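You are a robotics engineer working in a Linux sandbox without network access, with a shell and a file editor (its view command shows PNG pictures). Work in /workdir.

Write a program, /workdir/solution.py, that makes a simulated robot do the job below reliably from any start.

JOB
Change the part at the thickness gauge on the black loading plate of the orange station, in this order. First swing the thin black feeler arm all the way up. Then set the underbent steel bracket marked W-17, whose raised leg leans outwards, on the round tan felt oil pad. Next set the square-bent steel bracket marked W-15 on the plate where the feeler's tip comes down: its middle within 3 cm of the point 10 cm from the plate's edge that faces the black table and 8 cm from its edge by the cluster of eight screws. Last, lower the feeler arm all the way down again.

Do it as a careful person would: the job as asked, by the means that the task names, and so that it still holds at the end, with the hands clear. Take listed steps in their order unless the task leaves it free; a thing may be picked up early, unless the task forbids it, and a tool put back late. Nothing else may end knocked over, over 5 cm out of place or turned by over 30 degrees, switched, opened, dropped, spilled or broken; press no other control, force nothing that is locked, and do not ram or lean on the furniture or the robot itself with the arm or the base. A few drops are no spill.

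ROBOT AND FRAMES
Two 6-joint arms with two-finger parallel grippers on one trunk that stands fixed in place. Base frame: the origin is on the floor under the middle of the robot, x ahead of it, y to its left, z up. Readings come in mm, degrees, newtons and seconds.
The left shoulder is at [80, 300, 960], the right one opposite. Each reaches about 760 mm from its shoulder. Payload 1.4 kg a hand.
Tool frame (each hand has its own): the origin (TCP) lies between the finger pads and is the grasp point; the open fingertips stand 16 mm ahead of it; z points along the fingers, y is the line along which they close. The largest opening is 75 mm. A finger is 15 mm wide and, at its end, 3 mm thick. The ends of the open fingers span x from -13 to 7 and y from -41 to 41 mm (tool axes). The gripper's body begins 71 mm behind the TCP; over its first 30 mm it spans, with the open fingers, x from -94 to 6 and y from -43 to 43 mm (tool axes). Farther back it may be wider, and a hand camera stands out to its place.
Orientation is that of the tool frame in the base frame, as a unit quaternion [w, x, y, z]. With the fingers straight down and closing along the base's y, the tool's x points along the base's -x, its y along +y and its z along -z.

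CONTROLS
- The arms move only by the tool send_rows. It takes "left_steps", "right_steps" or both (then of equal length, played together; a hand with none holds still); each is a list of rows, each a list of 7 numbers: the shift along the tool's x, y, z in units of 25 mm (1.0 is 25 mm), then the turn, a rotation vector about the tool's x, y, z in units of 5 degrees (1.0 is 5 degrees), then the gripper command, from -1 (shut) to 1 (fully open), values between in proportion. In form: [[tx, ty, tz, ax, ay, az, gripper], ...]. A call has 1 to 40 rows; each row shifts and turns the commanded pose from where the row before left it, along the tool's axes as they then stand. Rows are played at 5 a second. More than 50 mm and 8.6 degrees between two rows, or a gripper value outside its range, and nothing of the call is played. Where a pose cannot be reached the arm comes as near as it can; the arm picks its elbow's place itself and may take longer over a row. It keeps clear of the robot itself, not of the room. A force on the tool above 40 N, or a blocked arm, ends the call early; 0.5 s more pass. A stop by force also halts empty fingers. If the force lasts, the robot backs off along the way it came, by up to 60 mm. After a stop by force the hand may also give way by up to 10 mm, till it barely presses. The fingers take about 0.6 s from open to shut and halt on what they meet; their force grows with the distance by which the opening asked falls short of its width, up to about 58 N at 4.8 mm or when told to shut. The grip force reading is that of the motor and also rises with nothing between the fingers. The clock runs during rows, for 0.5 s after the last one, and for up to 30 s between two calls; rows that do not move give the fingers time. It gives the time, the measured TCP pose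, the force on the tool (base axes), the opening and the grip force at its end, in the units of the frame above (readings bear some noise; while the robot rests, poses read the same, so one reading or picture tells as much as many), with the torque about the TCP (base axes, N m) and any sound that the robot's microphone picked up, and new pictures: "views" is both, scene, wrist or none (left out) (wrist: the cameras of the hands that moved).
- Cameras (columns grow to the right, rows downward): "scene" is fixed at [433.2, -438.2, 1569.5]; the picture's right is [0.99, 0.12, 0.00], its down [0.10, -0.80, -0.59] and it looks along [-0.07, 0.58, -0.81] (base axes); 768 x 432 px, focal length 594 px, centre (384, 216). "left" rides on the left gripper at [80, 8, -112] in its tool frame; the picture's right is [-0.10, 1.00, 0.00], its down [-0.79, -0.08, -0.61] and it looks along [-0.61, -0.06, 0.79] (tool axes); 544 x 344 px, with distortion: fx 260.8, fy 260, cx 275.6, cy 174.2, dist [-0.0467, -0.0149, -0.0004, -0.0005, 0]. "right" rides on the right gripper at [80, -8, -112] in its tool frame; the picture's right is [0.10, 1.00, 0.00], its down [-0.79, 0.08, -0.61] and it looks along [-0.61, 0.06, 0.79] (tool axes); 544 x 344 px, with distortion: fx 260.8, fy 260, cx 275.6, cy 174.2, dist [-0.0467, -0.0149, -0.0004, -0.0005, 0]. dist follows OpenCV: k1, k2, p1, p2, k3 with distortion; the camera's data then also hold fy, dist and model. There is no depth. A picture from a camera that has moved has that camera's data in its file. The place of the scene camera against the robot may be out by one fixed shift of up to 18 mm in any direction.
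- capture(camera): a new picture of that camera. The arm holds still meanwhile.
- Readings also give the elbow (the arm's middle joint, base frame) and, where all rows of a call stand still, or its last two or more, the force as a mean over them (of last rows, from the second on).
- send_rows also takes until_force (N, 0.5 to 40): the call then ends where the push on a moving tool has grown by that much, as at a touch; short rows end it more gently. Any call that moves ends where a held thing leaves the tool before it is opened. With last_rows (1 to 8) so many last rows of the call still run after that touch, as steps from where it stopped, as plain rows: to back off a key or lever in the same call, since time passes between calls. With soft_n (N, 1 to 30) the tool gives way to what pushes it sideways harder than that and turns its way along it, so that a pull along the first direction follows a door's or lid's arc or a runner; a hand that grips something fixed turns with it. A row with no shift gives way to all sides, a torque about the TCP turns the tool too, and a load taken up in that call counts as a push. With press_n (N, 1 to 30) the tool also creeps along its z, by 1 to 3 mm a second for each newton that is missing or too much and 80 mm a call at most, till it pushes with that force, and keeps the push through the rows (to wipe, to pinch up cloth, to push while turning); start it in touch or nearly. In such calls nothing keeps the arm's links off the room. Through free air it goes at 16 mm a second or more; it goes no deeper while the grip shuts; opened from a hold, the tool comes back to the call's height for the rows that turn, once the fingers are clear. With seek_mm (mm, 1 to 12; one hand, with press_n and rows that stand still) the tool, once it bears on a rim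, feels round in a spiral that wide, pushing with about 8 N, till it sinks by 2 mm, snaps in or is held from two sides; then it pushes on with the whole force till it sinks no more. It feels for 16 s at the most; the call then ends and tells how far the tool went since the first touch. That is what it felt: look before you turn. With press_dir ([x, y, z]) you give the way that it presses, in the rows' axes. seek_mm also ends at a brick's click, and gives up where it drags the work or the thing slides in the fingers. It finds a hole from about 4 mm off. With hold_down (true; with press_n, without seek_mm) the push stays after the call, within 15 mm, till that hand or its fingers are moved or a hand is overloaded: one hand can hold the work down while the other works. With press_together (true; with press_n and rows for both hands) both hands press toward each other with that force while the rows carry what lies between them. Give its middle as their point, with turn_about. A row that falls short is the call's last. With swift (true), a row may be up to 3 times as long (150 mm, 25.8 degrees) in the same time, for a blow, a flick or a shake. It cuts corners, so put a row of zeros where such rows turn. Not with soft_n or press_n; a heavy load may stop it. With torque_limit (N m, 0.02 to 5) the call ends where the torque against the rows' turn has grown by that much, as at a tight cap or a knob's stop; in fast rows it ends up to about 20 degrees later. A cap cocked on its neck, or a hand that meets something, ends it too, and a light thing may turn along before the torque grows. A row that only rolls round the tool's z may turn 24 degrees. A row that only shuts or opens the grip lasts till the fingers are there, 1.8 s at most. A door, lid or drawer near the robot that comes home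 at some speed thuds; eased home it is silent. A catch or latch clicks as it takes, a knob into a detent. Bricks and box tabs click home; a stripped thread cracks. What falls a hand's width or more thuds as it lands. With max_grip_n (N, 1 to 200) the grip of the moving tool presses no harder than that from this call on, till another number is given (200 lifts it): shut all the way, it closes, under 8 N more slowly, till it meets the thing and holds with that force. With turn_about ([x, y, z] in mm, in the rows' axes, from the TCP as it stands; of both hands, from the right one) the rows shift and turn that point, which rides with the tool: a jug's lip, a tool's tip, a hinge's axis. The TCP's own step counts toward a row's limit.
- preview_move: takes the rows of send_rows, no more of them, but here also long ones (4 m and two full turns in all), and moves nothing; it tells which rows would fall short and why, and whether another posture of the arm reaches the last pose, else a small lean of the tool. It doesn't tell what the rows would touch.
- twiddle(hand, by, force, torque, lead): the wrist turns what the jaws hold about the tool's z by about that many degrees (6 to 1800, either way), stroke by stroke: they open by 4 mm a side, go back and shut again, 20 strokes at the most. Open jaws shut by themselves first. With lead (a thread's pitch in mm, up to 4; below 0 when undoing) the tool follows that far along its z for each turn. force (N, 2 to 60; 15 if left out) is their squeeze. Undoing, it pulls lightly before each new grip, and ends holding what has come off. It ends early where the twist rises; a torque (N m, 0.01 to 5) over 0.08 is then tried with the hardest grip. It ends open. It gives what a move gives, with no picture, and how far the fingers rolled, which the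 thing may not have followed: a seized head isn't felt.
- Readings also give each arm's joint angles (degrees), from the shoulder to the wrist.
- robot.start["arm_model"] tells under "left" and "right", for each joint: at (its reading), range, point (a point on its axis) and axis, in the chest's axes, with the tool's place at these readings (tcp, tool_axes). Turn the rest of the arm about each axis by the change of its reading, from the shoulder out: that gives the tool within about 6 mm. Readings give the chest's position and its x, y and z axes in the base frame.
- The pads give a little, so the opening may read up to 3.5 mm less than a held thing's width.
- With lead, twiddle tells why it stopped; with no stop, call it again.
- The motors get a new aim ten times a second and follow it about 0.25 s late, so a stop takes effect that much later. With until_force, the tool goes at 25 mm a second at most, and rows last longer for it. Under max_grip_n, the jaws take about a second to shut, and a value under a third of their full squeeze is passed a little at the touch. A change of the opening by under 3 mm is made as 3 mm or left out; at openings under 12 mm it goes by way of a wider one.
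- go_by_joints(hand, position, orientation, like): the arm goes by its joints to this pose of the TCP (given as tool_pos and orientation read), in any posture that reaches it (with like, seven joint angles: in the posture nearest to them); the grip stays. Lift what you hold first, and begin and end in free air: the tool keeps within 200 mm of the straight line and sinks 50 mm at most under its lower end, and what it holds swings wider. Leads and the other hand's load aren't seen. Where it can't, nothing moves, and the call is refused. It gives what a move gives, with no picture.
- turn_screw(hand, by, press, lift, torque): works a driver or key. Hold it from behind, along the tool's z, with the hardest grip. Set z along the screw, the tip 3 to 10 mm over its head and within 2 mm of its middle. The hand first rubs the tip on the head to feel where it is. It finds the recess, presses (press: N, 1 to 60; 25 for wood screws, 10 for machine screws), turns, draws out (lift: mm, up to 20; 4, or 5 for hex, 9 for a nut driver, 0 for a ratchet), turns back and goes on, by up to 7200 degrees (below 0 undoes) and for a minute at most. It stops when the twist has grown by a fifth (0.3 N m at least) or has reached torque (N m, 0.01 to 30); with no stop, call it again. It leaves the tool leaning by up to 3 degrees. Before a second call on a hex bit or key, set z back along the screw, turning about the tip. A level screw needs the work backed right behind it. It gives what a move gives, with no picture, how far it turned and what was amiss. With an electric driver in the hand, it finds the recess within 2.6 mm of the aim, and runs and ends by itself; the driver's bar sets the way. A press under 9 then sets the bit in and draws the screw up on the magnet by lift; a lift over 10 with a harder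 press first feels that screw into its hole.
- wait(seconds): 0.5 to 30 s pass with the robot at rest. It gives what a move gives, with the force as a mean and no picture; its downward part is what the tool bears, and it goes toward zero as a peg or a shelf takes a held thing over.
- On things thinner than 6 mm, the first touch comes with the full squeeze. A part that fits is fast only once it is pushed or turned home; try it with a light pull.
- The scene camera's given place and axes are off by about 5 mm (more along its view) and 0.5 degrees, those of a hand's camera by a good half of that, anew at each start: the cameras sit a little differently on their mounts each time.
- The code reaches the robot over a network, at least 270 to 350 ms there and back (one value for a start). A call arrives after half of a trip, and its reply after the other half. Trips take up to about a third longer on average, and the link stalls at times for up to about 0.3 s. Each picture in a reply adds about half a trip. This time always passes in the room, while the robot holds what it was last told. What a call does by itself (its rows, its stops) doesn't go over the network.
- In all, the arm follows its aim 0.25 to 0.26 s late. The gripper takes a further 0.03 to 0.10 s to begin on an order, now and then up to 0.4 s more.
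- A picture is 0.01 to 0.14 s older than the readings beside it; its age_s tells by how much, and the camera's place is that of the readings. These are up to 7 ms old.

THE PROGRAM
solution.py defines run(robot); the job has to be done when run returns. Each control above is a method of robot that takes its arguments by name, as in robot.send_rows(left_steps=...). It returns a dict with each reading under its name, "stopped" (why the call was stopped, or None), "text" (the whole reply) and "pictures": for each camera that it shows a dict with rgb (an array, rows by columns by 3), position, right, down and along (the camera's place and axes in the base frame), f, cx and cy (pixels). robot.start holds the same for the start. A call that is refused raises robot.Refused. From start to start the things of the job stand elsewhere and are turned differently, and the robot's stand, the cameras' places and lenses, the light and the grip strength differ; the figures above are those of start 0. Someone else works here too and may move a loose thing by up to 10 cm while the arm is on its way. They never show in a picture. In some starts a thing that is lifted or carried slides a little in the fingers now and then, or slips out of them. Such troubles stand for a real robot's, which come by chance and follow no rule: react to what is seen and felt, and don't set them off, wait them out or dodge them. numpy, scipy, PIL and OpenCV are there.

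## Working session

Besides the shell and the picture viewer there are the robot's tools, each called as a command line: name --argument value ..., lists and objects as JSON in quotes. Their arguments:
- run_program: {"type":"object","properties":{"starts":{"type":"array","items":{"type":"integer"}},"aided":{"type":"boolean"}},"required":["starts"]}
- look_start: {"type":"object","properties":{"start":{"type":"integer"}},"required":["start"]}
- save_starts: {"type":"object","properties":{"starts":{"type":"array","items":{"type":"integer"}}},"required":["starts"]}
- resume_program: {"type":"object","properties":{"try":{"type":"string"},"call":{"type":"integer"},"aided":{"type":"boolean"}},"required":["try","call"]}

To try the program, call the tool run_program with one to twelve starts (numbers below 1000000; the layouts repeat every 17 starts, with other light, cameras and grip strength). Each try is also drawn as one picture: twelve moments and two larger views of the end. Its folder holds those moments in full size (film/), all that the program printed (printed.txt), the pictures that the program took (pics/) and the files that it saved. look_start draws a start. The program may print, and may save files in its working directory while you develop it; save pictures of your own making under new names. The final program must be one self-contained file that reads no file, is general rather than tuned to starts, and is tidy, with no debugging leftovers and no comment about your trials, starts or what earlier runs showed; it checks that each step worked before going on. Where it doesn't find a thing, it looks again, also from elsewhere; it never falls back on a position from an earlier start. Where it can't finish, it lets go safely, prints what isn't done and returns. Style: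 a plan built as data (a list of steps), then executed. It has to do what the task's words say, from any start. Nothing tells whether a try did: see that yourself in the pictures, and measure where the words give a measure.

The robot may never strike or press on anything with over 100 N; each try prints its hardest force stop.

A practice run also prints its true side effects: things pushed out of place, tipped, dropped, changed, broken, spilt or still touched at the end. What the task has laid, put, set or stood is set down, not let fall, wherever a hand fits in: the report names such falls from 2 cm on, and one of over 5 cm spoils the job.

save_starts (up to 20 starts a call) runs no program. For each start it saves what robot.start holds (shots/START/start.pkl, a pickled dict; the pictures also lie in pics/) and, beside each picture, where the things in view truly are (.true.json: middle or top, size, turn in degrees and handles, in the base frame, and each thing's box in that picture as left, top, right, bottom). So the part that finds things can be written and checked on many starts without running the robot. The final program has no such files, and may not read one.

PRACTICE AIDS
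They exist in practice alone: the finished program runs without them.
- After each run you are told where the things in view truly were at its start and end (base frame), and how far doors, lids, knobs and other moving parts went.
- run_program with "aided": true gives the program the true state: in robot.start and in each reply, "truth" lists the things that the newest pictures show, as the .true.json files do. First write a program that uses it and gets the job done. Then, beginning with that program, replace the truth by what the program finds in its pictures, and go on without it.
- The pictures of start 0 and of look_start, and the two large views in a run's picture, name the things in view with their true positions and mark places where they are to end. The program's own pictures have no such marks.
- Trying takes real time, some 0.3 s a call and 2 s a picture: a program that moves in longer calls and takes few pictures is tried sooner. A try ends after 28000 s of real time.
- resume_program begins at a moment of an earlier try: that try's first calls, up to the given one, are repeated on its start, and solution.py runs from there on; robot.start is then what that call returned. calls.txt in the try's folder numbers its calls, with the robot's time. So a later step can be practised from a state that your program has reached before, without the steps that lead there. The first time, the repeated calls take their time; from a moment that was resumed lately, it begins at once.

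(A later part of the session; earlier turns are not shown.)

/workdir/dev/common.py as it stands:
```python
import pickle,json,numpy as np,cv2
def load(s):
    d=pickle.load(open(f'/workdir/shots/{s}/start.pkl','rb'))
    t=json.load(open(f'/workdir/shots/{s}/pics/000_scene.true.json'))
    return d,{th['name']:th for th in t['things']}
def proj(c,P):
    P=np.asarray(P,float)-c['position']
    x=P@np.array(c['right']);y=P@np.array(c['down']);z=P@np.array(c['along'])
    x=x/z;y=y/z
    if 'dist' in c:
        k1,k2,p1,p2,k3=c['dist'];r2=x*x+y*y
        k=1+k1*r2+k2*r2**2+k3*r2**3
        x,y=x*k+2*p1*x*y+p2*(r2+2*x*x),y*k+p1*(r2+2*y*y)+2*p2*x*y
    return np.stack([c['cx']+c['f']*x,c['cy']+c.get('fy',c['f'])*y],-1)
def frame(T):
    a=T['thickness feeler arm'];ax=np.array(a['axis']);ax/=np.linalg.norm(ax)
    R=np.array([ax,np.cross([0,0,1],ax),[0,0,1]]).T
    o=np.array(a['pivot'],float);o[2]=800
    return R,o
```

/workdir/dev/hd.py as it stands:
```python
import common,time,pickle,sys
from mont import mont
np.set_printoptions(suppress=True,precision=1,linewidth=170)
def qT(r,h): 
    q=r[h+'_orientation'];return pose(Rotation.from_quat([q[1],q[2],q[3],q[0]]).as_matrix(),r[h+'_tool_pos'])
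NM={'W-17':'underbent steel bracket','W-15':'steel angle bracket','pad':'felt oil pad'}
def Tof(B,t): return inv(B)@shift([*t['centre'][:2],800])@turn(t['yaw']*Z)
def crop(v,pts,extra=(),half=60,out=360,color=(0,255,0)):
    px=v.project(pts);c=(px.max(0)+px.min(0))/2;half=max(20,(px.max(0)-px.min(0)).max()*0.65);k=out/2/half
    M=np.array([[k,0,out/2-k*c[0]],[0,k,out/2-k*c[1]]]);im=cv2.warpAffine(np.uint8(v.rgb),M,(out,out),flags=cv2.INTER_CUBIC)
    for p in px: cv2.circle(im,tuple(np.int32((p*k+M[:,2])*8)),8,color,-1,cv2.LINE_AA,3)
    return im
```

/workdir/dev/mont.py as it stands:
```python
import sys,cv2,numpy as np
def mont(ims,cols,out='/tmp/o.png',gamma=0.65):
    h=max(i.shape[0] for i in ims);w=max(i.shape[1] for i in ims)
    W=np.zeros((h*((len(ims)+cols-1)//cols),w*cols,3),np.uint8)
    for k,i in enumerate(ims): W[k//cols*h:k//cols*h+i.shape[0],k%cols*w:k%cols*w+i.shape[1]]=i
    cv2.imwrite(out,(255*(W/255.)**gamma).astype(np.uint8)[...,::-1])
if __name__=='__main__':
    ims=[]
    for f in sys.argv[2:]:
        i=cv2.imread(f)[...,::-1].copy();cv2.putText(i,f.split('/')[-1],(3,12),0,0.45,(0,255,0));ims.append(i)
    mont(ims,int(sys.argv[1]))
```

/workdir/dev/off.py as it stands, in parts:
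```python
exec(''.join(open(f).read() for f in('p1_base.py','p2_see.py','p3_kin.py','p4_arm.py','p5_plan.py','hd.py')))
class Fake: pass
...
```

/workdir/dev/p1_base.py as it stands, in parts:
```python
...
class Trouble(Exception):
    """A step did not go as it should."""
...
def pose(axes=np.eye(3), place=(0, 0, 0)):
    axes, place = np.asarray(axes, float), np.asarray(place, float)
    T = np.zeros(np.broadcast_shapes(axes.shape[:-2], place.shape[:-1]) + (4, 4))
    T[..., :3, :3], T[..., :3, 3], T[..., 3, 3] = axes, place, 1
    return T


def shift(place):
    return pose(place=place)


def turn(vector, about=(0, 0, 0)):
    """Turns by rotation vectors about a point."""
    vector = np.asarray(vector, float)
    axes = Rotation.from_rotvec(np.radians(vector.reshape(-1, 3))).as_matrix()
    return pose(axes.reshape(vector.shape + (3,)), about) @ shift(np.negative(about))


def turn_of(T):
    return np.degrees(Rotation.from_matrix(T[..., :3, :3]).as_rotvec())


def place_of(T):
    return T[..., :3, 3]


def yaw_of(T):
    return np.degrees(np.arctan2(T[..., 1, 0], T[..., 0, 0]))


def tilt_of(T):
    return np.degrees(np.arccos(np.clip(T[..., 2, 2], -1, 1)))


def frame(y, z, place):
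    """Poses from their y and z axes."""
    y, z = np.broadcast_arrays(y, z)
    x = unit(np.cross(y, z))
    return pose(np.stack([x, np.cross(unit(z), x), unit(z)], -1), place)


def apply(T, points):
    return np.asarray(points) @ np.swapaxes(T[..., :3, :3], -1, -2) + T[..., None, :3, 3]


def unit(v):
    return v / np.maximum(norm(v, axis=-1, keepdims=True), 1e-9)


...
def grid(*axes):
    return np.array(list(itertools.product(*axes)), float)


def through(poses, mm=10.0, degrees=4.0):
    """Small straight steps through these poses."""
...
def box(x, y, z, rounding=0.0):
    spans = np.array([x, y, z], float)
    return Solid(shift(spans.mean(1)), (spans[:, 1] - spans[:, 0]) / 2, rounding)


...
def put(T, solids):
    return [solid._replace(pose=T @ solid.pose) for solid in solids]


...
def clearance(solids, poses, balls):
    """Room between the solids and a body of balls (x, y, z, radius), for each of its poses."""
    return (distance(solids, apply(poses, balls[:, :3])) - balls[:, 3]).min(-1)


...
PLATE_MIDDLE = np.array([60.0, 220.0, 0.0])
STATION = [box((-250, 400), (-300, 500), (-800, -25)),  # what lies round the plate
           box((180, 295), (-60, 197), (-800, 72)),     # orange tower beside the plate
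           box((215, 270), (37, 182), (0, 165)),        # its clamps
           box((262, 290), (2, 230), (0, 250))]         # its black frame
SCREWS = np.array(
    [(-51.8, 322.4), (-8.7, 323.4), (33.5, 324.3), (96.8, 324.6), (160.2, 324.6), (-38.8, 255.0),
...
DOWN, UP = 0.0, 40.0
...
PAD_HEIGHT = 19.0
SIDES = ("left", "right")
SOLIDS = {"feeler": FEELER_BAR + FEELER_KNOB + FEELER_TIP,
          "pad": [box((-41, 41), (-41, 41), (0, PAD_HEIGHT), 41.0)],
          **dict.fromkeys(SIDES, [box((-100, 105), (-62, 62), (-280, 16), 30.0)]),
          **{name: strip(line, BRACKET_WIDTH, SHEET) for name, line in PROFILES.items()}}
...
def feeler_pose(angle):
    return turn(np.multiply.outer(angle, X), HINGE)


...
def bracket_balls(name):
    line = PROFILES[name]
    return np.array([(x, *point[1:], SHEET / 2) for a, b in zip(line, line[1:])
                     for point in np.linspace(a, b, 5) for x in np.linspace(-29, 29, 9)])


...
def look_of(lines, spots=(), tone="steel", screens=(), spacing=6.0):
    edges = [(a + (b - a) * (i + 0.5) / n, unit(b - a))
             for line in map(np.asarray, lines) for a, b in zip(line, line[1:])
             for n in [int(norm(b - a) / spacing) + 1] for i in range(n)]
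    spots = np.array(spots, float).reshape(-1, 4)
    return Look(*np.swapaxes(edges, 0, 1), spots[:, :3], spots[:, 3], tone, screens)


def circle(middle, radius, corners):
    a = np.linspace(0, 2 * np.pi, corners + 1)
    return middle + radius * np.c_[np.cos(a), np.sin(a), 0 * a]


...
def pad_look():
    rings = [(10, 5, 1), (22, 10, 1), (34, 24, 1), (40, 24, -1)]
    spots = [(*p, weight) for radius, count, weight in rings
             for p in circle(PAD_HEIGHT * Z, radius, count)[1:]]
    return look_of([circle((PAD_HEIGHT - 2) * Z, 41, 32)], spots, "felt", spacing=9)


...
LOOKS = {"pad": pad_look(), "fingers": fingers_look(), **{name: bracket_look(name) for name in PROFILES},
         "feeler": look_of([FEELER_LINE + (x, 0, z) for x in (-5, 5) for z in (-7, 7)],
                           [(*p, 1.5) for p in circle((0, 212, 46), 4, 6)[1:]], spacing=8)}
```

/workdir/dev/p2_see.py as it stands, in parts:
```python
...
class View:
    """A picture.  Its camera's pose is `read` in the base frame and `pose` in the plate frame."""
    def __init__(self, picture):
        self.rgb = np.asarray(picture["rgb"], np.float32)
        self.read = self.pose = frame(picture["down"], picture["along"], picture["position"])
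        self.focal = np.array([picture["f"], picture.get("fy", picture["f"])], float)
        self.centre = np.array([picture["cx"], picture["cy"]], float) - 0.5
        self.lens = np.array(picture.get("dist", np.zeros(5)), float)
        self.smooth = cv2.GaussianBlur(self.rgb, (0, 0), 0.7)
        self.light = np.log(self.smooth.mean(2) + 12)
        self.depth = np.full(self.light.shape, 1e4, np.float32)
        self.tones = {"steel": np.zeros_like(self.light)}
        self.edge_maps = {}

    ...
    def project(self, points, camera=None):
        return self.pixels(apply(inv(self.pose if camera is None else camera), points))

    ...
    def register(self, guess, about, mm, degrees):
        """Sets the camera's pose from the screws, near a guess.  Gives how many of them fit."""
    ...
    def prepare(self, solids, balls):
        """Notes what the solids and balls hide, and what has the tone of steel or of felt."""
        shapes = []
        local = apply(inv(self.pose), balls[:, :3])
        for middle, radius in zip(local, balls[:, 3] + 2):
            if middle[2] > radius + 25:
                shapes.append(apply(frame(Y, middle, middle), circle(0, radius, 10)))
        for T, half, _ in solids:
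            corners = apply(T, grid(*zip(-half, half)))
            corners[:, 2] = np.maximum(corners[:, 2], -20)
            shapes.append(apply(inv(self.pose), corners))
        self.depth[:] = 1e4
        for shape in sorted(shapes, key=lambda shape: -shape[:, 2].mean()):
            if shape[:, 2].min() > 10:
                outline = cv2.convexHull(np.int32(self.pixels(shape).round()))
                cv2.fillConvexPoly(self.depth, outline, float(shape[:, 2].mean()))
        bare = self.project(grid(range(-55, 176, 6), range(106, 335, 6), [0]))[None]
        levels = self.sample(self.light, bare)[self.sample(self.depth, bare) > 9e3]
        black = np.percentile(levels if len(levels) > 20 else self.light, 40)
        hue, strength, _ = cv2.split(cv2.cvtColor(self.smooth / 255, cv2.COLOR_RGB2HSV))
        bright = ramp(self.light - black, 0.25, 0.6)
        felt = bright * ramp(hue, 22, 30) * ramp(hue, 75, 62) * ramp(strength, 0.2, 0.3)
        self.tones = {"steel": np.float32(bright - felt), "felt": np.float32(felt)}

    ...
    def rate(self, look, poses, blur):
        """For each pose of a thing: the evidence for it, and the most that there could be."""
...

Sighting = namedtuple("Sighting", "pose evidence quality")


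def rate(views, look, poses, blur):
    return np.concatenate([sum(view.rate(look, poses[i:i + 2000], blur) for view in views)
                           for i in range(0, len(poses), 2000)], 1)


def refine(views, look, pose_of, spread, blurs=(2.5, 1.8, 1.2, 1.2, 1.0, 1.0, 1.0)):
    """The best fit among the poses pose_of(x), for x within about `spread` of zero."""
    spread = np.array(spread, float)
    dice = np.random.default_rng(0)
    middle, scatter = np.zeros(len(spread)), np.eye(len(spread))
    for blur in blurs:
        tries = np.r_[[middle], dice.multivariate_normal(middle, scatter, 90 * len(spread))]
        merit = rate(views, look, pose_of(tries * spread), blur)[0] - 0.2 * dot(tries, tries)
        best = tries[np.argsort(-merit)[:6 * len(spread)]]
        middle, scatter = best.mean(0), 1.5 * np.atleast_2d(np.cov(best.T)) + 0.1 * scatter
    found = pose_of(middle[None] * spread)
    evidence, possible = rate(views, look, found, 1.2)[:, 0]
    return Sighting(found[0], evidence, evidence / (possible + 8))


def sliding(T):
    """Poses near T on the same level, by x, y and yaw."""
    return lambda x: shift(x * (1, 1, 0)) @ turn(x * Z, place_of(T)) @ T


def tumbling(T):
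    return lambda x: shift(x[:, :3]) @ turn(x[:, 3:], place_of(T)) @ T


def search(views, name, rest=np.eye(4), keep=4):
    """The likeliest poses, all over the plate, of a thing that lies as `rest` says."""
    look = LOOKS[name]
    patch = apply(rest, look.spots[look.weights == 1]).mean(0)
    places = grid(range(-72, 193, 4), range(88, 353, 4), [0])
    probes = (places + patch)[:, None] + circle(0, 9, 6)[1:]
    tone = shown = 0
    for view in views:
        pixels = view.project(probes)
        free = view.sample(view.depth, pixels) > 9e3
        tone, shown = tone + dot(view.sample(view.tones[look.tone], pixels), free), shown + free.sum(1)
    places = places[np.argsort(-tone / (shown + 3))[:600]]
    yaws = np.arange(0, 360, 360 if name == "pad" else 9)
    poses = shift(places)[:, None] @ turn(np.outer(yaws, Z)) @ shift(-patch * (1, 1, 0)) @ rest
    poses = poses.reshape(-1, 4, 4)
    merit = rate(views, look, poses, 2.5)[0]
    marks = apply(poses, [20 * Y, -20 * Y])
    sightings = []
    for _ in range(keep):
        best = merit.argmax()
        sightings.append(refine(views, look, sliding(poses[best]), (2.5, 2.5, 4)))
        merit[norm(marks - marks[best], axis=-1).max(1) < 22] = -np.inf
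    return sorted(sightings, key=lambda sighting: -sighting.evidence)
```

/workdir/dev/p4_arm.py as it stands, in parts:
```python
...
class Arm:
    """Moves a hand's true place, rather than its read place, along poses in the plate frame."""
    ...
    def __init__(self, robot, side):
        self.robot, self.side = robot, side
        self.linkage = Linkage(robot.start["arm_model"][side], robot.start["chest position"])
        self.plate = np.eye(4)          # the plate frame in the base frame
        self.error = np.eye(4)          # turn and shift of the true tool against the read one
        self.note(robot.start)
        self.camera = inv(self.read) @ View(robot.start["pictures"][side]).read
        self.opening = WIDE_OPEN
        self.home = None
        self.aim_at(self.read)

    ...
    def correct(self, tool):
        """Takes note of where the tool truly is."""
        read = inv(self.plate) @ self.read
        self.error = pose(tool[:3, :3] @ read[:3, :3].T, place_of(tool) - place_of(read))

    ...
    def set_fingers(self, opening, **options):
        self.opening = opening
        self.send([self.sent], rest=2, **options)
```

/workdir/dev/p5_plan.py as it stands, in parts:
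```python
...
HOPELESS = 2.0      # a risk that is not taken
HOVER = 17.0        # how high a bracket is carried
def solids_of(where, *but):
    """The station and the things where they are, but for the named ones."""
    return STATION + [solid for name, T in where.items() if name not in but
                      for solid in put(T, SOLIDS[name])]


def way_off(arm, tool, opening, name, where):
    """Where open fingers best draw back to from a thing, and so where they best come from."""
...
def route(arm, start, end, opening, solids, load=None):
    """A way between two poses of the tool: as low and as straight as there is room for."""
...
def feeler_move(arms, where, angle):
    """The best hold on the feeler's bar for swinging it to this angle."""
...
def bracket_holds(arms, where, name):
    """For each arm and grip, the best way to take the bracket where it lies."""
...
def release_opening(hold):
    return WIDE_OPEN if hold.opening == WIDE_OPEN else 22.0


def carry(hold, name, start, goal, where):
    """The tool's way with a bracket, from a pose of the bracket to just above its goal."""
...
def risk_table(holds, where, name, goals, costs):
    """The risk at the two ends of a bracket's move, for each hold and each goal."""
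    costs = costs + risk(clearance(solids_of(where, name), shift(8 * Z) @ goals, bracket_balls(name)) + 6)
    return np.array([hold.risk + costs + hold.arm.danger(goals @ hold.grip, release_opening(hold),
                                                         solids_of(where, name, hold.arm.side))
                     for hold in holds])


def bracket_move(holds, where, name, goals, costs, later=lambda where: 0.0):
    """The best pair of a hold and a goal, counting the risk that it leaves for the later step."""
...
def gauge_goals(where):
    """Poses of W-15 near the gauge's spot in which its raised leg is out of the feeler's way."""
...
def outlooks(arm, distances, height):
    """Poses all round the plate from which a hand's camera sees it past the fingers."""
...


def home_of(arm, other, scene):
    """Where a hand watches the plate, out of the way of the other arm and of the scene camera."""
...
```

```bash
cd /workdir/dev; cat >> hd.py <<'E'
def wire(v,im,solids,M=None,color=(0,255,0)):
    for T,half,_ in solids:
        C=grid(*zip(-half,half))
        for a,b in itertools.combinations(range(8),2):
            if (C[a]!=C[b]).sum()==1:
                P=apply(T,np.linspace(C[a],C[b],12));P[:,2]=np.maximum(P[:,2],0)
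                if apply(inv(v.pose),P)[:,2].min()<20: continue
                px=v.project(P)
                if M is not None: px=px*M[0,0]+M[:,2]
                cv2.polylines(im,[np.int32(px*8)],False,color,1,cv2.LINE_AA,3)
def zoom(v,pts,out=520):
    px=v.project(pts);c=(px.max(0)+px.min(0))/2;half=min(260,max(20,(px.max(0)-px.min(0)).max()*0.55));k=out/2/half
    M=np.array([[k,0,out/2-k*c[0]],[0,k,out/2-k*c[1]]]);return cv2.warpAffine(np.uint8(v.rgb),M,(out,out),flags=cv2.INTER_CUBIC),M
E
cat > t11.py <<'E'
exec(''.join(open(f).read() for f in('p1_base.py','p2_see.py','hd.py')))
ims=[]
for s in (0,1,2,3,5,9,15,7):
    d,T=common.load(s);R,o=common.frame(T);B=pose(R,o)
    v=View(d['pictures']['scene']);g=inv(B)@v.read;v.register(g,place_of(g),15,1)
    im,M=zoom(v,grid((170,295),(20,230),(0,180)),480);wire(v,im,STATION[1:],M);ims.append(im)
log=pickle.load(open('../runs/002_start3/log.pkl','rb'));d,T=common.load(3);R,o=common.frame(T);B=pose(R,o)
for i in (18,19,42,45):
    r=log[i];h=r['hand'];v=View(r['pictures'][h]);v.register(inv(B)@v.read,place_of(inv(B)@qT(r,h)),15,4)
    im,M=zoom(v,grid((170,295),(20,230),(0,180)),480);wire(v,im,STATION[1:],M);ims.append(im)
mont(ims,4)
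E
python3 t11.py
```

```text
(no output)
```

View /tmp/o.png

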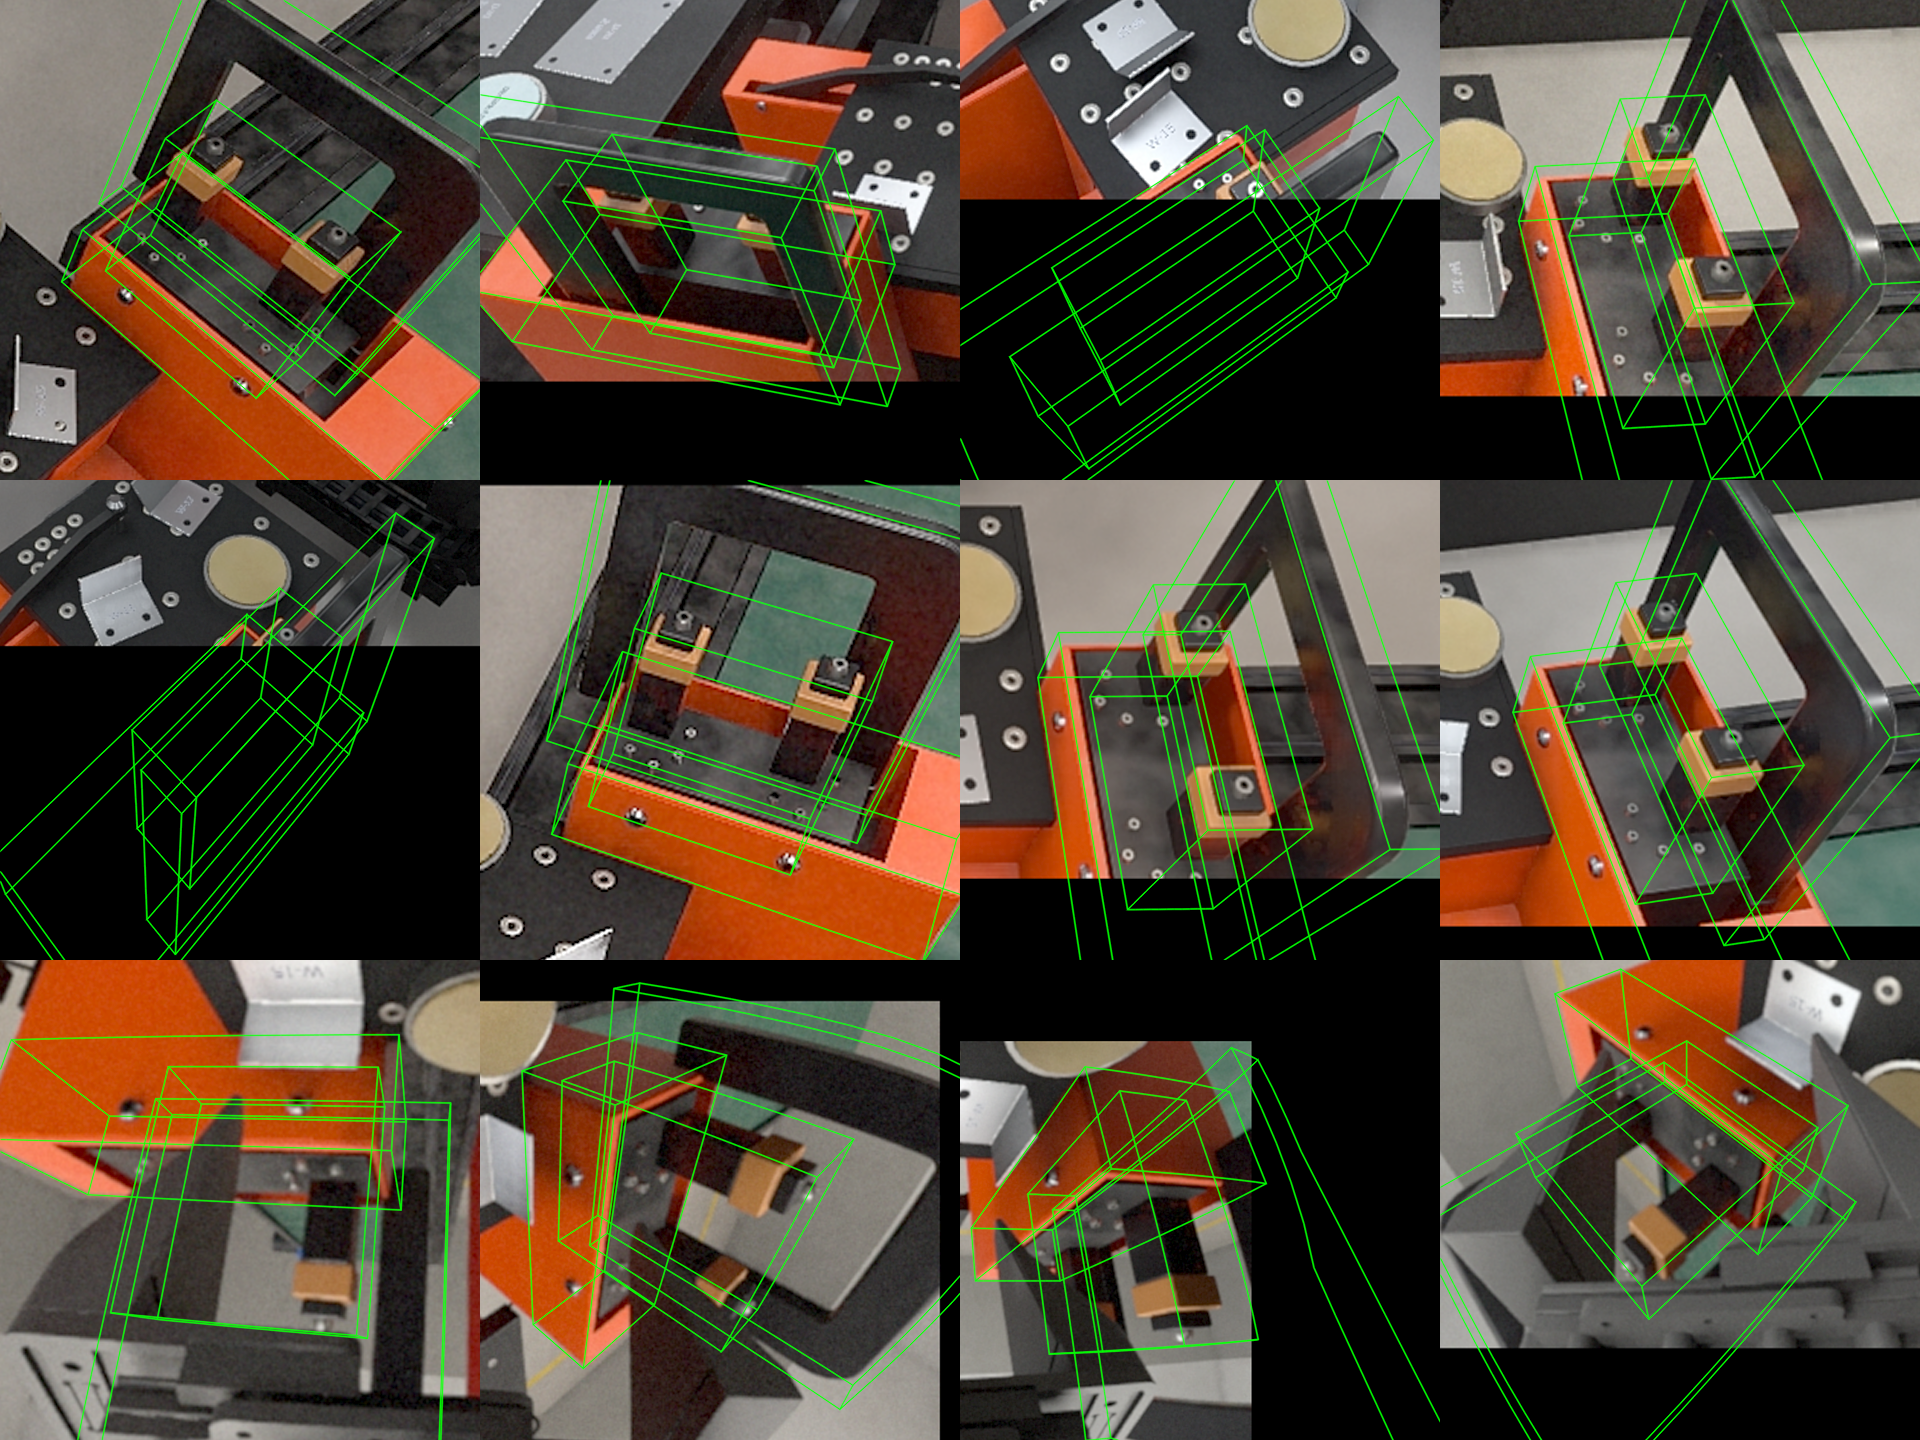

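```bash
cd /workdir/dev; python3 - <<'E'
s=open('p1_base.py').read()
a=s.index('STATION = [');b=s.index('SCREWS = np')
s=s[:a]+'''SURROUNDS = [box((-250, 400), (-300, 500), (-800, -20))]
TOWER = [box((180, 295), (-60, 192), (-800, 72)),       # orange block beside the plate
         box((219, 262), (38, 77), (0, 160)),           # its two clamps
         box((219, 262), (142, 179), (0, 160)),
         box((264, 290), (2, 228), (0, 248))]           # its black frame
'''+s[b:]
s=s.replace('''    rings = [(10, 5, 1), (22, 10, 1), (34, 24, 1), (40, 24, -1)]
    spots = [(*p, weight) for radius, count, weight in rings
             for p in circle(PAD_HEIGHT * Z, radius, count)[1:]]
    return look_of([circle((PAD_HEIGHT - 2) * Z, 41, 32)], spots, "felt", spacing=9)''','''    spots = [(*p, 1.0) for radius, count in ((10, 5), (22, 10), (33, 24))
             for p in circle(PAD_HEIGHT * Z, radius, count)[1:]]
    return look_of([circle((PAD_HEIGHT - 2) * Z, 41, 48)], spots, "felt")''')
open('p1_base.py','w').write(s)
s=open('p2_see.py').read()
s=s.replace('"felt": np.float32(felt)}','"felt": np.float32(bright + felt) / 2}')
s=s.replace('''Sighting = namedtuple("Sighting", "pose evidence quality")
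''','''class Sighting(namedtuple("Sighting", "pose evidence possible")):
    @property
    def quality(self):
        return self.evidence / (self.possible + 8)
''')
s=s.replace('''    evidence, possible = rate(views, look, found, 1.2)[:, 0]
    return Sighting(found[0], evidence, evidence / (possible + 8))
''','''    return Sighting(found[0], *rate(views, look, found, 1.2)[:, 0])
''')
s=s.replace('''def search(views, name, rest=np.eye(4), keep=4):
    """The likeliest poses, all over the plate, of a thing that lies as `rest` says."""''','''def search(views, name, rest=np.eye(4), places=grid(range(-72, 193, 4), range(88, 353, 4), [0]), keep=4):
    """The likeliest poses of a thing that lies as `rest` says, at any of these places."""''')
s=s.replace('''    places = grid(range(-72, 193, 4), range(88, 353, 4), [0])
    probes''','''    probes''')
open('p2_see.py','w').write(s)
s=open('p5_plan.py').read()
s=s.replace('return STATION + [solid for name, T in where.items() if name not in but\n                      for','return SURROUNDS + TOWER + [solid for name, T in where.items() if name not in but\n                                for').replace('STATION','TOWER')
open('p5_plan.py','w').write(s)
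E
cat > p6_job.py <<'E'


# ---------------------------------------------------------------- the robot at the station

BRACKETS = ("W-17", "W-15")
SURE = {"feeler": 0.15, "pad": 0.2, "W-17": 0.33, "W-15": 0.33}     # quality of a true sighting


def apart(a, b):
    """About how far a bracket's corners lie apart in two poses."""
    return norm(apply(a, circle(0, 30, 4)) - apply(b, circle(0, 30, 4)), axis=-1).max()


def feeler_sighting(views):
    angles = np.arange(DOWN - 2, UP + 3)
    best = angles[rate(views, LOOKS["feeler"], feeler_pose(angles), 2.0)[0].argmax()]
    return refine(views, LOOKS["feeler"], lambda x: feeler_pose(best + x[:, 0]), [1])


def bracket_sightings(views, name, pad):
    """Where a bracket may be: on the plate, on the pad, or askew."""
    round_pad = place_of(pad) + grid(range(-44, 45, 4), range(-44, 45, 4), [0])
    level = search(views, name) + search(views, name, shift(PAD_HEIGHT * Z), round_pad, keep=2)
    level.sort(key=lambda seen: -seen.evidence)
    askew = [refine(views, LOOKS[name], tumbling(seen.pose), (3, 3, 5, 8, 8, 4)) for seen in level[:2]]
    return level + [seen._replace(evidence=0.85 * seen.evidence) for seen in askew if tilt_of(seen.pose) > 7]


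class Cell:
    """The robot, and what it knows of where things are."""

    def __init__(self, robot):
        self.robot = robot
        self.arms = [Arm(robot, side) for side in SIDES]
        self.scene = None
        self.where = {}

    def view(self, camera):
        return View(self.robot.capture(camera=camera)["pictures"][camera])

    def find_station(self):
        """Finds the plate, and sends the hands to where they watch it."""
        for arm in self.arms:
            arm.move([shift(130 * Z) @ arm.tool], mm=25)
        views = [View(self.robot.start["pictures"]["scene"])]
        for swing in (15, 15, -50, 0):
            count, plate = max(map(find_plate, views), key=lambda found: found[0])
            if count >= 9:
                break
            for arm in self.arms:
                root = arm.linkage.root
                arm.move([turn(swing * np.sign(root[1]) * Z, root) @ arm.tool], mm=25)
            views = [self.view(camera) for camera in ("scene", *SIDES)]
        else:
            raise Trouble("the loading plate is not to be seen")
        guess = inv(plate) @ views[0].read
        self.scene = views[0].pose if views[0].register(guess, place_of(guess), 15, 1) >= 6 else guess
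        for arm in self.arms:
            arm.plate = plate
        for arm, other in zip(self.arms, self.arms[::-1]):
            views = [View(self.robot.start["pictures"][arm.side]), self.view(arm.side)]
            arm.home = self.where[arm.side] = home_of(arm, other, self.scene)
            self.go_home(arm)
            views.append(self.view(arm.side))
            for view in views:
                view.pose = arm.camera
            fingers = refine(views, LOOKS["fingers"], shift, (2.5, 2.5, 2.5), (2, 1.5, 1, 0.7, 0.5, 0.5))
            arm.camera = inv(fingers.pose) @ arm.camera

    def go_home(self, arm):
        way = route(arm, arm.tool, arm.home, arm.opening, solids_of(self.where, arm.side))
        arm.move(way.poses, mm=20)

    def hand_view(self, arm):
        """A picture from a hand, which also corrects where the hand is taken to be."""
        view, guess = self.view(arm.side), arm.tool @ arm.camera
        doubt = (15, 4) if np.allclose(arm.error, np.eye(4)) else (5, 1.2)
        view.exact = view.register(guess, place_of(arm.tool), *doubt) >= 5
        if view.exact:
            arm.correct(view.pose @ inv(arm.camera))
        else:
            view.pose = guess
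        return view

    def look(self):
        """Pictures from all cameras, by name."""
        views = {arm.side: self.hand_view(arm) for arm in self.arms}
        views["scene"] = self.view("scene")
        views["scene"].pose = self.scene
        balls = np.concatenate([np.c_[arm.balls(arm.tool, arm.width)] for arm in self.arms])
        for view in views.values():
            view.prepare(TOWER, balls)
        return views

    def locate(self, views, brackets=BRACKETS):
        """Sightings of the feeler, the pad and these brackets."""
        views = [view for view in views if view.exact]
        seen = {"feeler": feeler_sighting(views), "pad": search(views, "pad", keep=2)[0]}

        def merit(sightings):
            gaps = [clearance(put(a.pose, SOLIDS[m]), b.pose, bracket_balls(n))
                    for (m, a), (n, b) in itertools.combinations(zip(brackets, sightings), 2)]
            spans = [norm(place_of(a.pose - b.pose)) for a, b in itertools.combinations(sightings, 2)]
            return sum(s.evidence for s in sightings) - 1e3 * any(g < 0 and d < 46 for g, d in zip(gaps, spans))

        choices = [bracket_sightings(views, name, seen["pad"].pose) for name in brackets]
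        return {**seen, **dict(zip(brackets, max(itertools.product(*choices), key=merit)))}

    def survey(self):
        """Finds all things, with the hands at home; what is unsure is looked at from nearer by."""
        views = list(self.look().values())
        for arm in [*self.arms, None]:
            seen = self.locate(views)
            unsure = [name for name in seen if seen[name].quality < SURE[name]]
            if not unsure:
                self.where.update({name: seen[name].pose for name in seen})
                return
            if arm:
                tools = outlooks(arm, (150, 220, 290), 330)
                risks = arm.danger(tools, arm.opening, solids_of(self.where, arm.side))
                tool = tools[np.argmin(risks + norm(place_of(tools) - PLATE_MIDDLE, axis=1) / 500)]
                arm.move([tool], mm=20)
                views += self.look().values()
                self.go_home(arm)
        raise Trouble("not found: " + ", ".join(unsure))

    def moved(self, views):
        """Sharpens where the loose things lie.  Tells whether one is no longer there."""
        views = [view for view in views.values() if view.exact]
        for name in {"pad", *BRACKETS} & set(self.where):
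            seen = refine(views, LOOKS[name], sliding(self.where[name]), (1.5, 1.5, 2))
            if seen.evidence < 0.8 * SURE[name] * seen.possible - 3:
                return True
            if seen.quality > SURE[name]:
                self.where[name] = seen.pose
        return False

    def take(self, name, hold, newtons):
        """Goes to a thing and closes the fingers on it."""
        arm, before = hold.arm, self.where[name]
        arm.opening = hold.opening
        hover = way_off(arm, hold.tool, hold.opening, name, self.where).poses[0]
        way = route(arm, arm.tool, hover, hold.opening, solids_of(self.where, arm.side))
        path = through([arm.tool, *way.poses], 19, 5.8)
        near = np.argmax(norm(place_of(path - hover), axis=1) < 55)
        arm.move(path[1:near + 1], mm=20)
        self.hand_view(arm)
        arm.move(path[near + 1:], mm=12, within=4)
        if self.moved(self.look()):
            raise Trouble("something on the plate has been moved")
        change = self.where[name] @ inv(before)
        arm.touching = name
        arm.move([change @ hover, change @ hold.tool], within=2)
        arm.set_fingers(0, max_grip_n=newtons)

    def let_go(self, arm, opening):
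        """Opens the fingers and draws them back from the thing that they are at."""
        arm.set_fingers(opening)
        arm.move(way_off(arm, arm.tool, opening, arm.touching, self.where).poses, mm=8)
        arm.touching = None

    def swing_feeler(self, angle):
        hold, _, danger = feeler_move(self.arms, self.where, angle)
        if danger > HOPELESS:
            raise Trouble("no hand can get at the feeler arm")
        self.take("feeler", hold, 20)
        if not 5 < hold.arm.width < 24:
            raise Trouble("the fingers missed the feeler arm")
        now = turn_of(self.where["feeler"])[0]
        self.where["feeler"] = feeler_pose(angle)
        hold.arm.move(feeler_pose(np.linspace(now, angle + 2 * np.sign(angle - now), 8)[1:]) @ hold.grip, mm=8)
        self.let_go(hold.arm, hold.opening)

    def in_hand(self, name, hold, views):
        """The hold as it now is, for the bracket may have slid or turned between the fingers."""
        tool, own = hold.arm.tool, views[hold.arm.side]
        seen = refine([view for view in views.values() if view is own or own.exact and view.exact], LOOKS[name],
                      lambda x: tool @ shift(x[:, :3]) @ turn(x[:, 3:]) @ inv(hold.grip),
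                      (4, 1, 4, 1.5, 6, 1.5), (3, 2.5, 2, 1.5, 1.2, 1.2, 1, 1, 1))
        if seen.quality < 0.7 * SURE[name]:
            raise Trouble(f"{name} is not in the hand")
        return hold._replace(tool=tool, grip=inv(seen.pose) @ tool, risk=0.0)

    def move_bracket(self, name, goals_of, later):
        move = bracket_move(bracket_holds(self.arms, self.where, name), self.where, name,
                            *goals_of(self.where), later)
        if move.hold is None:
            raise Trouble(f"no hand can get at {name}")
        hold, goal, arm = move.hold, move.goal, move.hold.arm
        self.take(name, hold, 40)
        del self.where[name]
        arm.move([shift(HOVER * Z) @ arm.tool])
        for _ in range(4):
            views = self.look()
            hold = self.in_hand(name, hold, views)
            if self.moved(views):
                seen = self.locate(views.values(), [other for other in BRACKETS if other != name])
                self.where.update({other: seen[other].pose for other in seen})
                goal = bracket_move([hold], self.where, name, *goals_of(self.where), later).goal
            held = arm.tool @ inv(hold.grip)
            if apart(held, shift(HOVER * Z) @ goal) < 12:
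                break
            arm.move(carry(hold, name, held, goal, self.where).poses, mm=10, within=4)
        self.where[name] = goal
        arm.move([shift(height * Z) @ goal @ hold.grip for height in (8, 3)], mm=4, within=2.5)
        arm.move([shift(-3 * Z) @ goal @ hold.grip], mm=3)
        self.let_go(arm, release_opening(hold))


def run(robot):
    cell = Cell(robot)
    cell.find_station()
    cell.survey()
    arms = cell.arms
    for act in (lambda: cell.swing_feeler(UP),
                lambda: cell.move_bracket("W-17", pad_goals, lambda w: risk_table(bracket_holds(arms, w, "W-15"), w, "W-15", *gauge_goals(w)).min(initial=9)),
                lambda: cell.move_bracket("W-15", gauge_goals, lambda w: feeler_move(arms, w, DOWN).risk),
                lambda: cell.swing_feeler(DOWN)):
        act()
        for arm in arms:
            if apart(arm.tool, arm.home) > 40:
                cell.go_home(arm)
        cell.survey()
E
sed -i 's/        self.edge_maps = {}/        self.edge_maps = {}\n        self.exact = True/' p2_see.py
sed -i 's/        self.home = None/        self.home = self.touching = None/' p4_arm.py
cat > dbg.py <<'E'


# ======== debug wrapper (development only)
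import pickle, time, traceback
np.set_printoptions(suppress=True, precision=1, linewidth=200)
_NM = {'underbent steel bracket': 'W-17', 'steel angle bracket': 'W-15', 'felt oil pad': 'pad'}
class _G: truth = {}; B = None; log = []; n = 0; lines = []; cell = None
def _say(*a): _G.lines.append(' '.join(str(x) for x in a))
def _tr(r):
    t = r.get('truth') or []
    for x in (t['things'] if isinstance(t, dict) else t):
        if x['name'] == 'thickness feeler arm':
            ax = unit(np.array(x['axis'], float)); _G.B = frame(np.cross(Z, ax), Z, [*x['pivot'][:2], 800]); _G.truth['feeler'] = x['now']
        elif x['name'] in _NM: _G.truth[_NM[x['name']]] = x
def _true(name):
    x = _G.truth.get(name)
    if x is None or _G.B is None: return ''
    if name == 'feeler': return f'[true {x}]'
    p = apply(inv(_G.B), [x['centre']])[0]
    return f"[true {p[:2].round()} z{x['foot_top_z'][0]-800:.0f} y{(x['yaw']-yaw_of(_G.B)+180)%360-180:.0f} t{x['tilt']}]"
def _ps(name, T):
    return f'{name} {turn_of(T)[0]:.1f}' if name == 'feeler' else f'{name} {place_of(T).round()} y{yaw_of(T):.0f} t{tilt_of(T):.0f}'
class _Robot:
    def __init__(s, r): s.r = r; s.start = r.start; s.Refused = r.Refused; _tr(r.start)
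    def __getattr__(s, k):
        def call(**kw):
            r = getattr(s.r, k)(**kw); _G.n += 1; _tr(r)
            if k != 'capture':
                h = kw.get('hand') or ('left' if 'left_steps' in kw else 'right')
                _say(f"    #{_G.n} {k[:4]} {h[0]} n{len(kw.get(h+'_steps',[]))} t{r['t']} F{r[h+'_contact_force']} w{r[h+'_width']} g{r[h+'_finger_force']}", r['stopped'] or '', *[f'{q}:{v}' for q, v in r.items() if 'sound' in q or 'heard' in q])
            return r
        return call
def _wrap(owner, name, after):
    f = getattr(owner, name) if not isinstance(owner, dict) else owner[name]
    def g(*a, **k):
        r = f(*a, **k); after(r, *a, **k); return r
    owner.__setitem__(name, g) if isinstance(owner, dict) else setattr(owner, name, g)
_wrap(Arm, 'move', lambda r, s, poses, **k: len(poses) and _say(f'  move {s.side[0]} to {place_of(poses[-1]).round()} miss {place_of(s.tool-poses[-1])} {turn_of(s.tool@inv(poses[-1]))} q{s.aim.round()}', _true(s.touching)))
_wrap(Arm, 'correct', lambda r, s, t: _say(f'  #{_G.n} fix {s.side[0]} n{_G.cnt} {place_of(s.error)} {turn_of(s.error)}'))
def _reg(r, s, *a):
    _G.cnt = r
    if r < 5: _say(f'  #{_G.n} only {r} screws')
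_wrap(View, 'register', _reg)
_wrap(Cell, 'locate', lambda r, s, *a, **k: _say(f' #{_G.n} LOCATE', *[f'{_ps(n, x.pose)} q{x.quality:.2f}/{x.possible:.0f} {_true(n)} |' for n, x in r.items()]))
_wrap(Cell, 'moved', lambda r, s, *a: _say('  moved', r))
_wrap(Cell, 'in_hand', lambda r, s, n, h, v: _say('  in hand', _ps(n, r.tool@inv(r.grip)), _true(n), 'slid', place_of(inv(r.grip)@h.grip), turn_of(inv(r.grip)@h.grip), 'q%.2f' % _G.seen.quality))
_wrap(globals(), 'refine', lambda r, *a, **k: setattr(_G, 'seen', r))
_wrap(Cell, 'look', lambda r, s: _G.log.append(dict(n=_G.n, where=dict(s.where), truth=dict(_G.truth), B=_G.B, tools={a.side: (a.tool, a.width, a.camera, a.error, a.read, a.plate) for a in s.arms},
      views={k: dict(rgb=np.uint8(v.rgb), pose=v.pose, read=v.read, focal=v.focal, centre=v.centre, lens=v.lens, exact=v.exact, depth=np.float16(v.depth)) for k, v in r.items()})))
_take = Cell.take
def _take2(s, name, h, *a):
    _say(f'TAKE {name} {h.arm.side} risk {h.risk:.2f} open {h.opening:.0f} tilt {180-tilt_of(h.tool):.0f} skew {turn_of(inv(s.where[name])@h.tool@inv(h.grip)).round()} at {place_of(h.grip).round()} cpu {time.process_time():.0f}')
    return _take(s, name, h, *a)
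Cell.take = _take2
_print = print
def print(*a): _say('PRINT', *a); _print(*a)
_run = run
def run(robot):
    try: _run(_Robot(robot))
    except Exception: print(traceback.format_exc()[-900:])
    _say('cpu %.0f' % time.process_time())
    open('trace.txt', 'w').write('\n'.join(_G.lines).replace('. ', ' ').replace('.]', ']') + '\n')
    pickle.dump(_G.log, open('log.pkl', 'wb'))
E
cat > build.sh <<'E'
cd /workdir/dev; cat p1_base.py p2_see.py p3_kin.py p4_arm.py p5_plan.py p6_job.py $1 > ../solution.py; python3 -c "exec(open('/workdir/solution.py').read())"; wc -l ../solution.py
E
bash build.sh dbg.py; df -h /workdir | tail -1
```

```text
1151 ../solution.py
/dev/vda        252G  1.5G   80G   2% /
```

run_program --starts '[8,7]' --aided true

```text
start 8: the program ran to its end; ended at 174 s after 89 calls; force stops 0; side effects: none; picture: runs/003_start8/film.png
truly, at the start (base frame, mm): thickness feeler arm middle [512.0, -76.0, 808.0], turned to -0.0 degrees (shut 0.0, open 40.0); underbent steel bracket middle [407.0, 50.0, 817.0], turned 55.0 degrees; felt oil pad middle [490.0, 115.0, 809.0], turned -106.0 degrees; steel angle bracket middle [546.0, 25.0, 820.0], turned -44.0 degrees; thickness feeler spot top [435.0, 25.0, 800.0], turned 45.0 degrees; thin steel cover plate middle [697.0, -343.0, 761.0], turned 41.0 degrees; third sensor pin middle [473.0, -616.0, 767.0], slid to -0.0 (shut 0.0, open 0.0); degreaser pad middle [815.0, -260.0, 776.0], turned 45.0 degrees; thick steel cover plate middle [795.0, -449.0, 761.0], turned 50.0 degrees
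truly, at the end (base frame, mm): thickness feeler arm middle [550.0, -115.0, 871.0], turned to 39.7 degrees (shut 0.0, open 40.0); underbent steel bracket middle [488.0, 118.0, 836.0], turned 60.0 degrees; felt oil pad middle [490.0, 115.0, 809.0], turned -106.0 degrees; steel angle bracket middle [463.0, 0.0, 820.0], turned -15.0 degrees; thickness feeler spot top [435.0, 25.0, 800.0], turned 45.0 degrees; thin steel cover plate middle [697.0, -343.0, 761.0], turned 41.0 degrees; degreaser pad middle [815.0, -260.0, 776.0], turned 45.0 degrees; thick steel cover plate middle [795.0, -449.0, 761.0], turned 50.0 degrees
truly, parts that move: thickness feeler arm turns from 0 (shut) to 40 (open) degrees: -0 at the start, -0 to 40 on the way, 39.7 at the end; third sensor pin slides from 0 (shut) to 0 (open) mm: -0 at the start, -0 to -0 on the way, -0 at the end
Traceback (most recent call last):
  File "solution.py", line 1147, in run
    try: _run(_Robot(robot))
         ~~~~^^^^^^^^^^^^^^^
  File "solution.py", line 1084, in run
    act()
    ~~~^^
  File "solution.py", line 1083, in <lambda>
    lambda: cell.swing_feeler(DOWN)):
            ~~~~~~~~~~~~~~~~~^^^^^^
  File "solution.py", line 1031, in swing_feeler
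    self.take("feeler", hold, 20)
    ~~~~~~~~~^^^^^^^^^^^^^^^^^^^^
  File "solution.py", line 1141, in _take2
    return _take(s, name, h, *a)
  File "solution.py", line 1015, in take
    raise Trouble("something on the plate has been moved")
<run_path>.Trouble: something on the plate has been moved

start 7: the program ran to its end; ended at 28 s after 17 calls; force stops 0; side effects: none; picture: runs/003_start7/film.png
truly, at the start (base frame, mm): thickness feeler arm middle [547.0, -112.0, 808.0], turned to -0.0 degrees (shut 0.0, open 40.0); underbent steel bracket middle [470.0, 4.0, 817.0], turned -88.0 degrees; felt oil pad middle [546.0, 99.0, 809.0], turned -60.0 degrees; steel angle bracket middle [588.0, -19.0, 820.0], turned 29.0 degrees; thickness feeler spot top [470.0, -11.0, 800.0], turned 45.0 degrees; thin steel cover plate middle [732.0, -378.0, 761.0], turned 41.0 degrees; third sensor pin middle [508.0, -652.0, 767.0], slid to -0.0 (shut 0.0, open 0.0); wide jaw gripper middle [158.0, 627.0, 735.0], turned 45.0 degrees
truly, at the end (base frame, mm): thickness feeler arm middle [547.0, -112.0, 808.0], turned to -0.0 degrees (shut 0.0, open 40.0); underbent steel bracket middle [477.0, 52.0, 817.0], turned -82.0 degrees; felt oil pad middle [546.0, 99.0, 809.0], turned -60.0 degrees; steel angle bracket middle [588.0, -19.0, 820.0], turned 29.0 degrees; thickness feeler spot top [470.0, -11.0, 800.0], turned 45.0 degrees; thin steel cover plate middle [732.0, -378.0, 761.0], turned 41.0 degrees; degreaser pad middle [851.0, -295.0, 776.0], turned 45.0 degrees
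truly, parts that move: thickness feeler arm turns from 0 (shut) to 40 (open) degrees: -0 at the start, -0 to -0 on the way, -0 at the end; third sensor pin slides from 0 (shut) to 0 (open) mm: -0 at the start, -0 to -0 on the way, -0 at the end
Traceback (most recent call last):
  File "solution.py", line 1147, in run
    try: _run(_Robot(robot))
         ~~~~^^^^^^^^^^^^^^^
  File "solution.py", line 1084, in run
    act()
    ~~~^^
  File "solution.py", line 1080, in <lambda>
    for act in (lambda: cell.swing_feeler(UP),
                        ~~~~~~~~~~~~~~~~~^^^^
  File "solution.py", line 1031, in swing_feeler
    self.take("feeler", hold, 20)
    ~~~~~~~~~^^^^^^^^^^^^^^^^^^^^
  File "solution.py", line 1141, in _take2
    return _take(s, name, h, *a)
  File "solution.py", line 1015, in take
    raise Trouble("something on the plate has been moved")
<run_path>.Trouble: something on the plate has been moved
```

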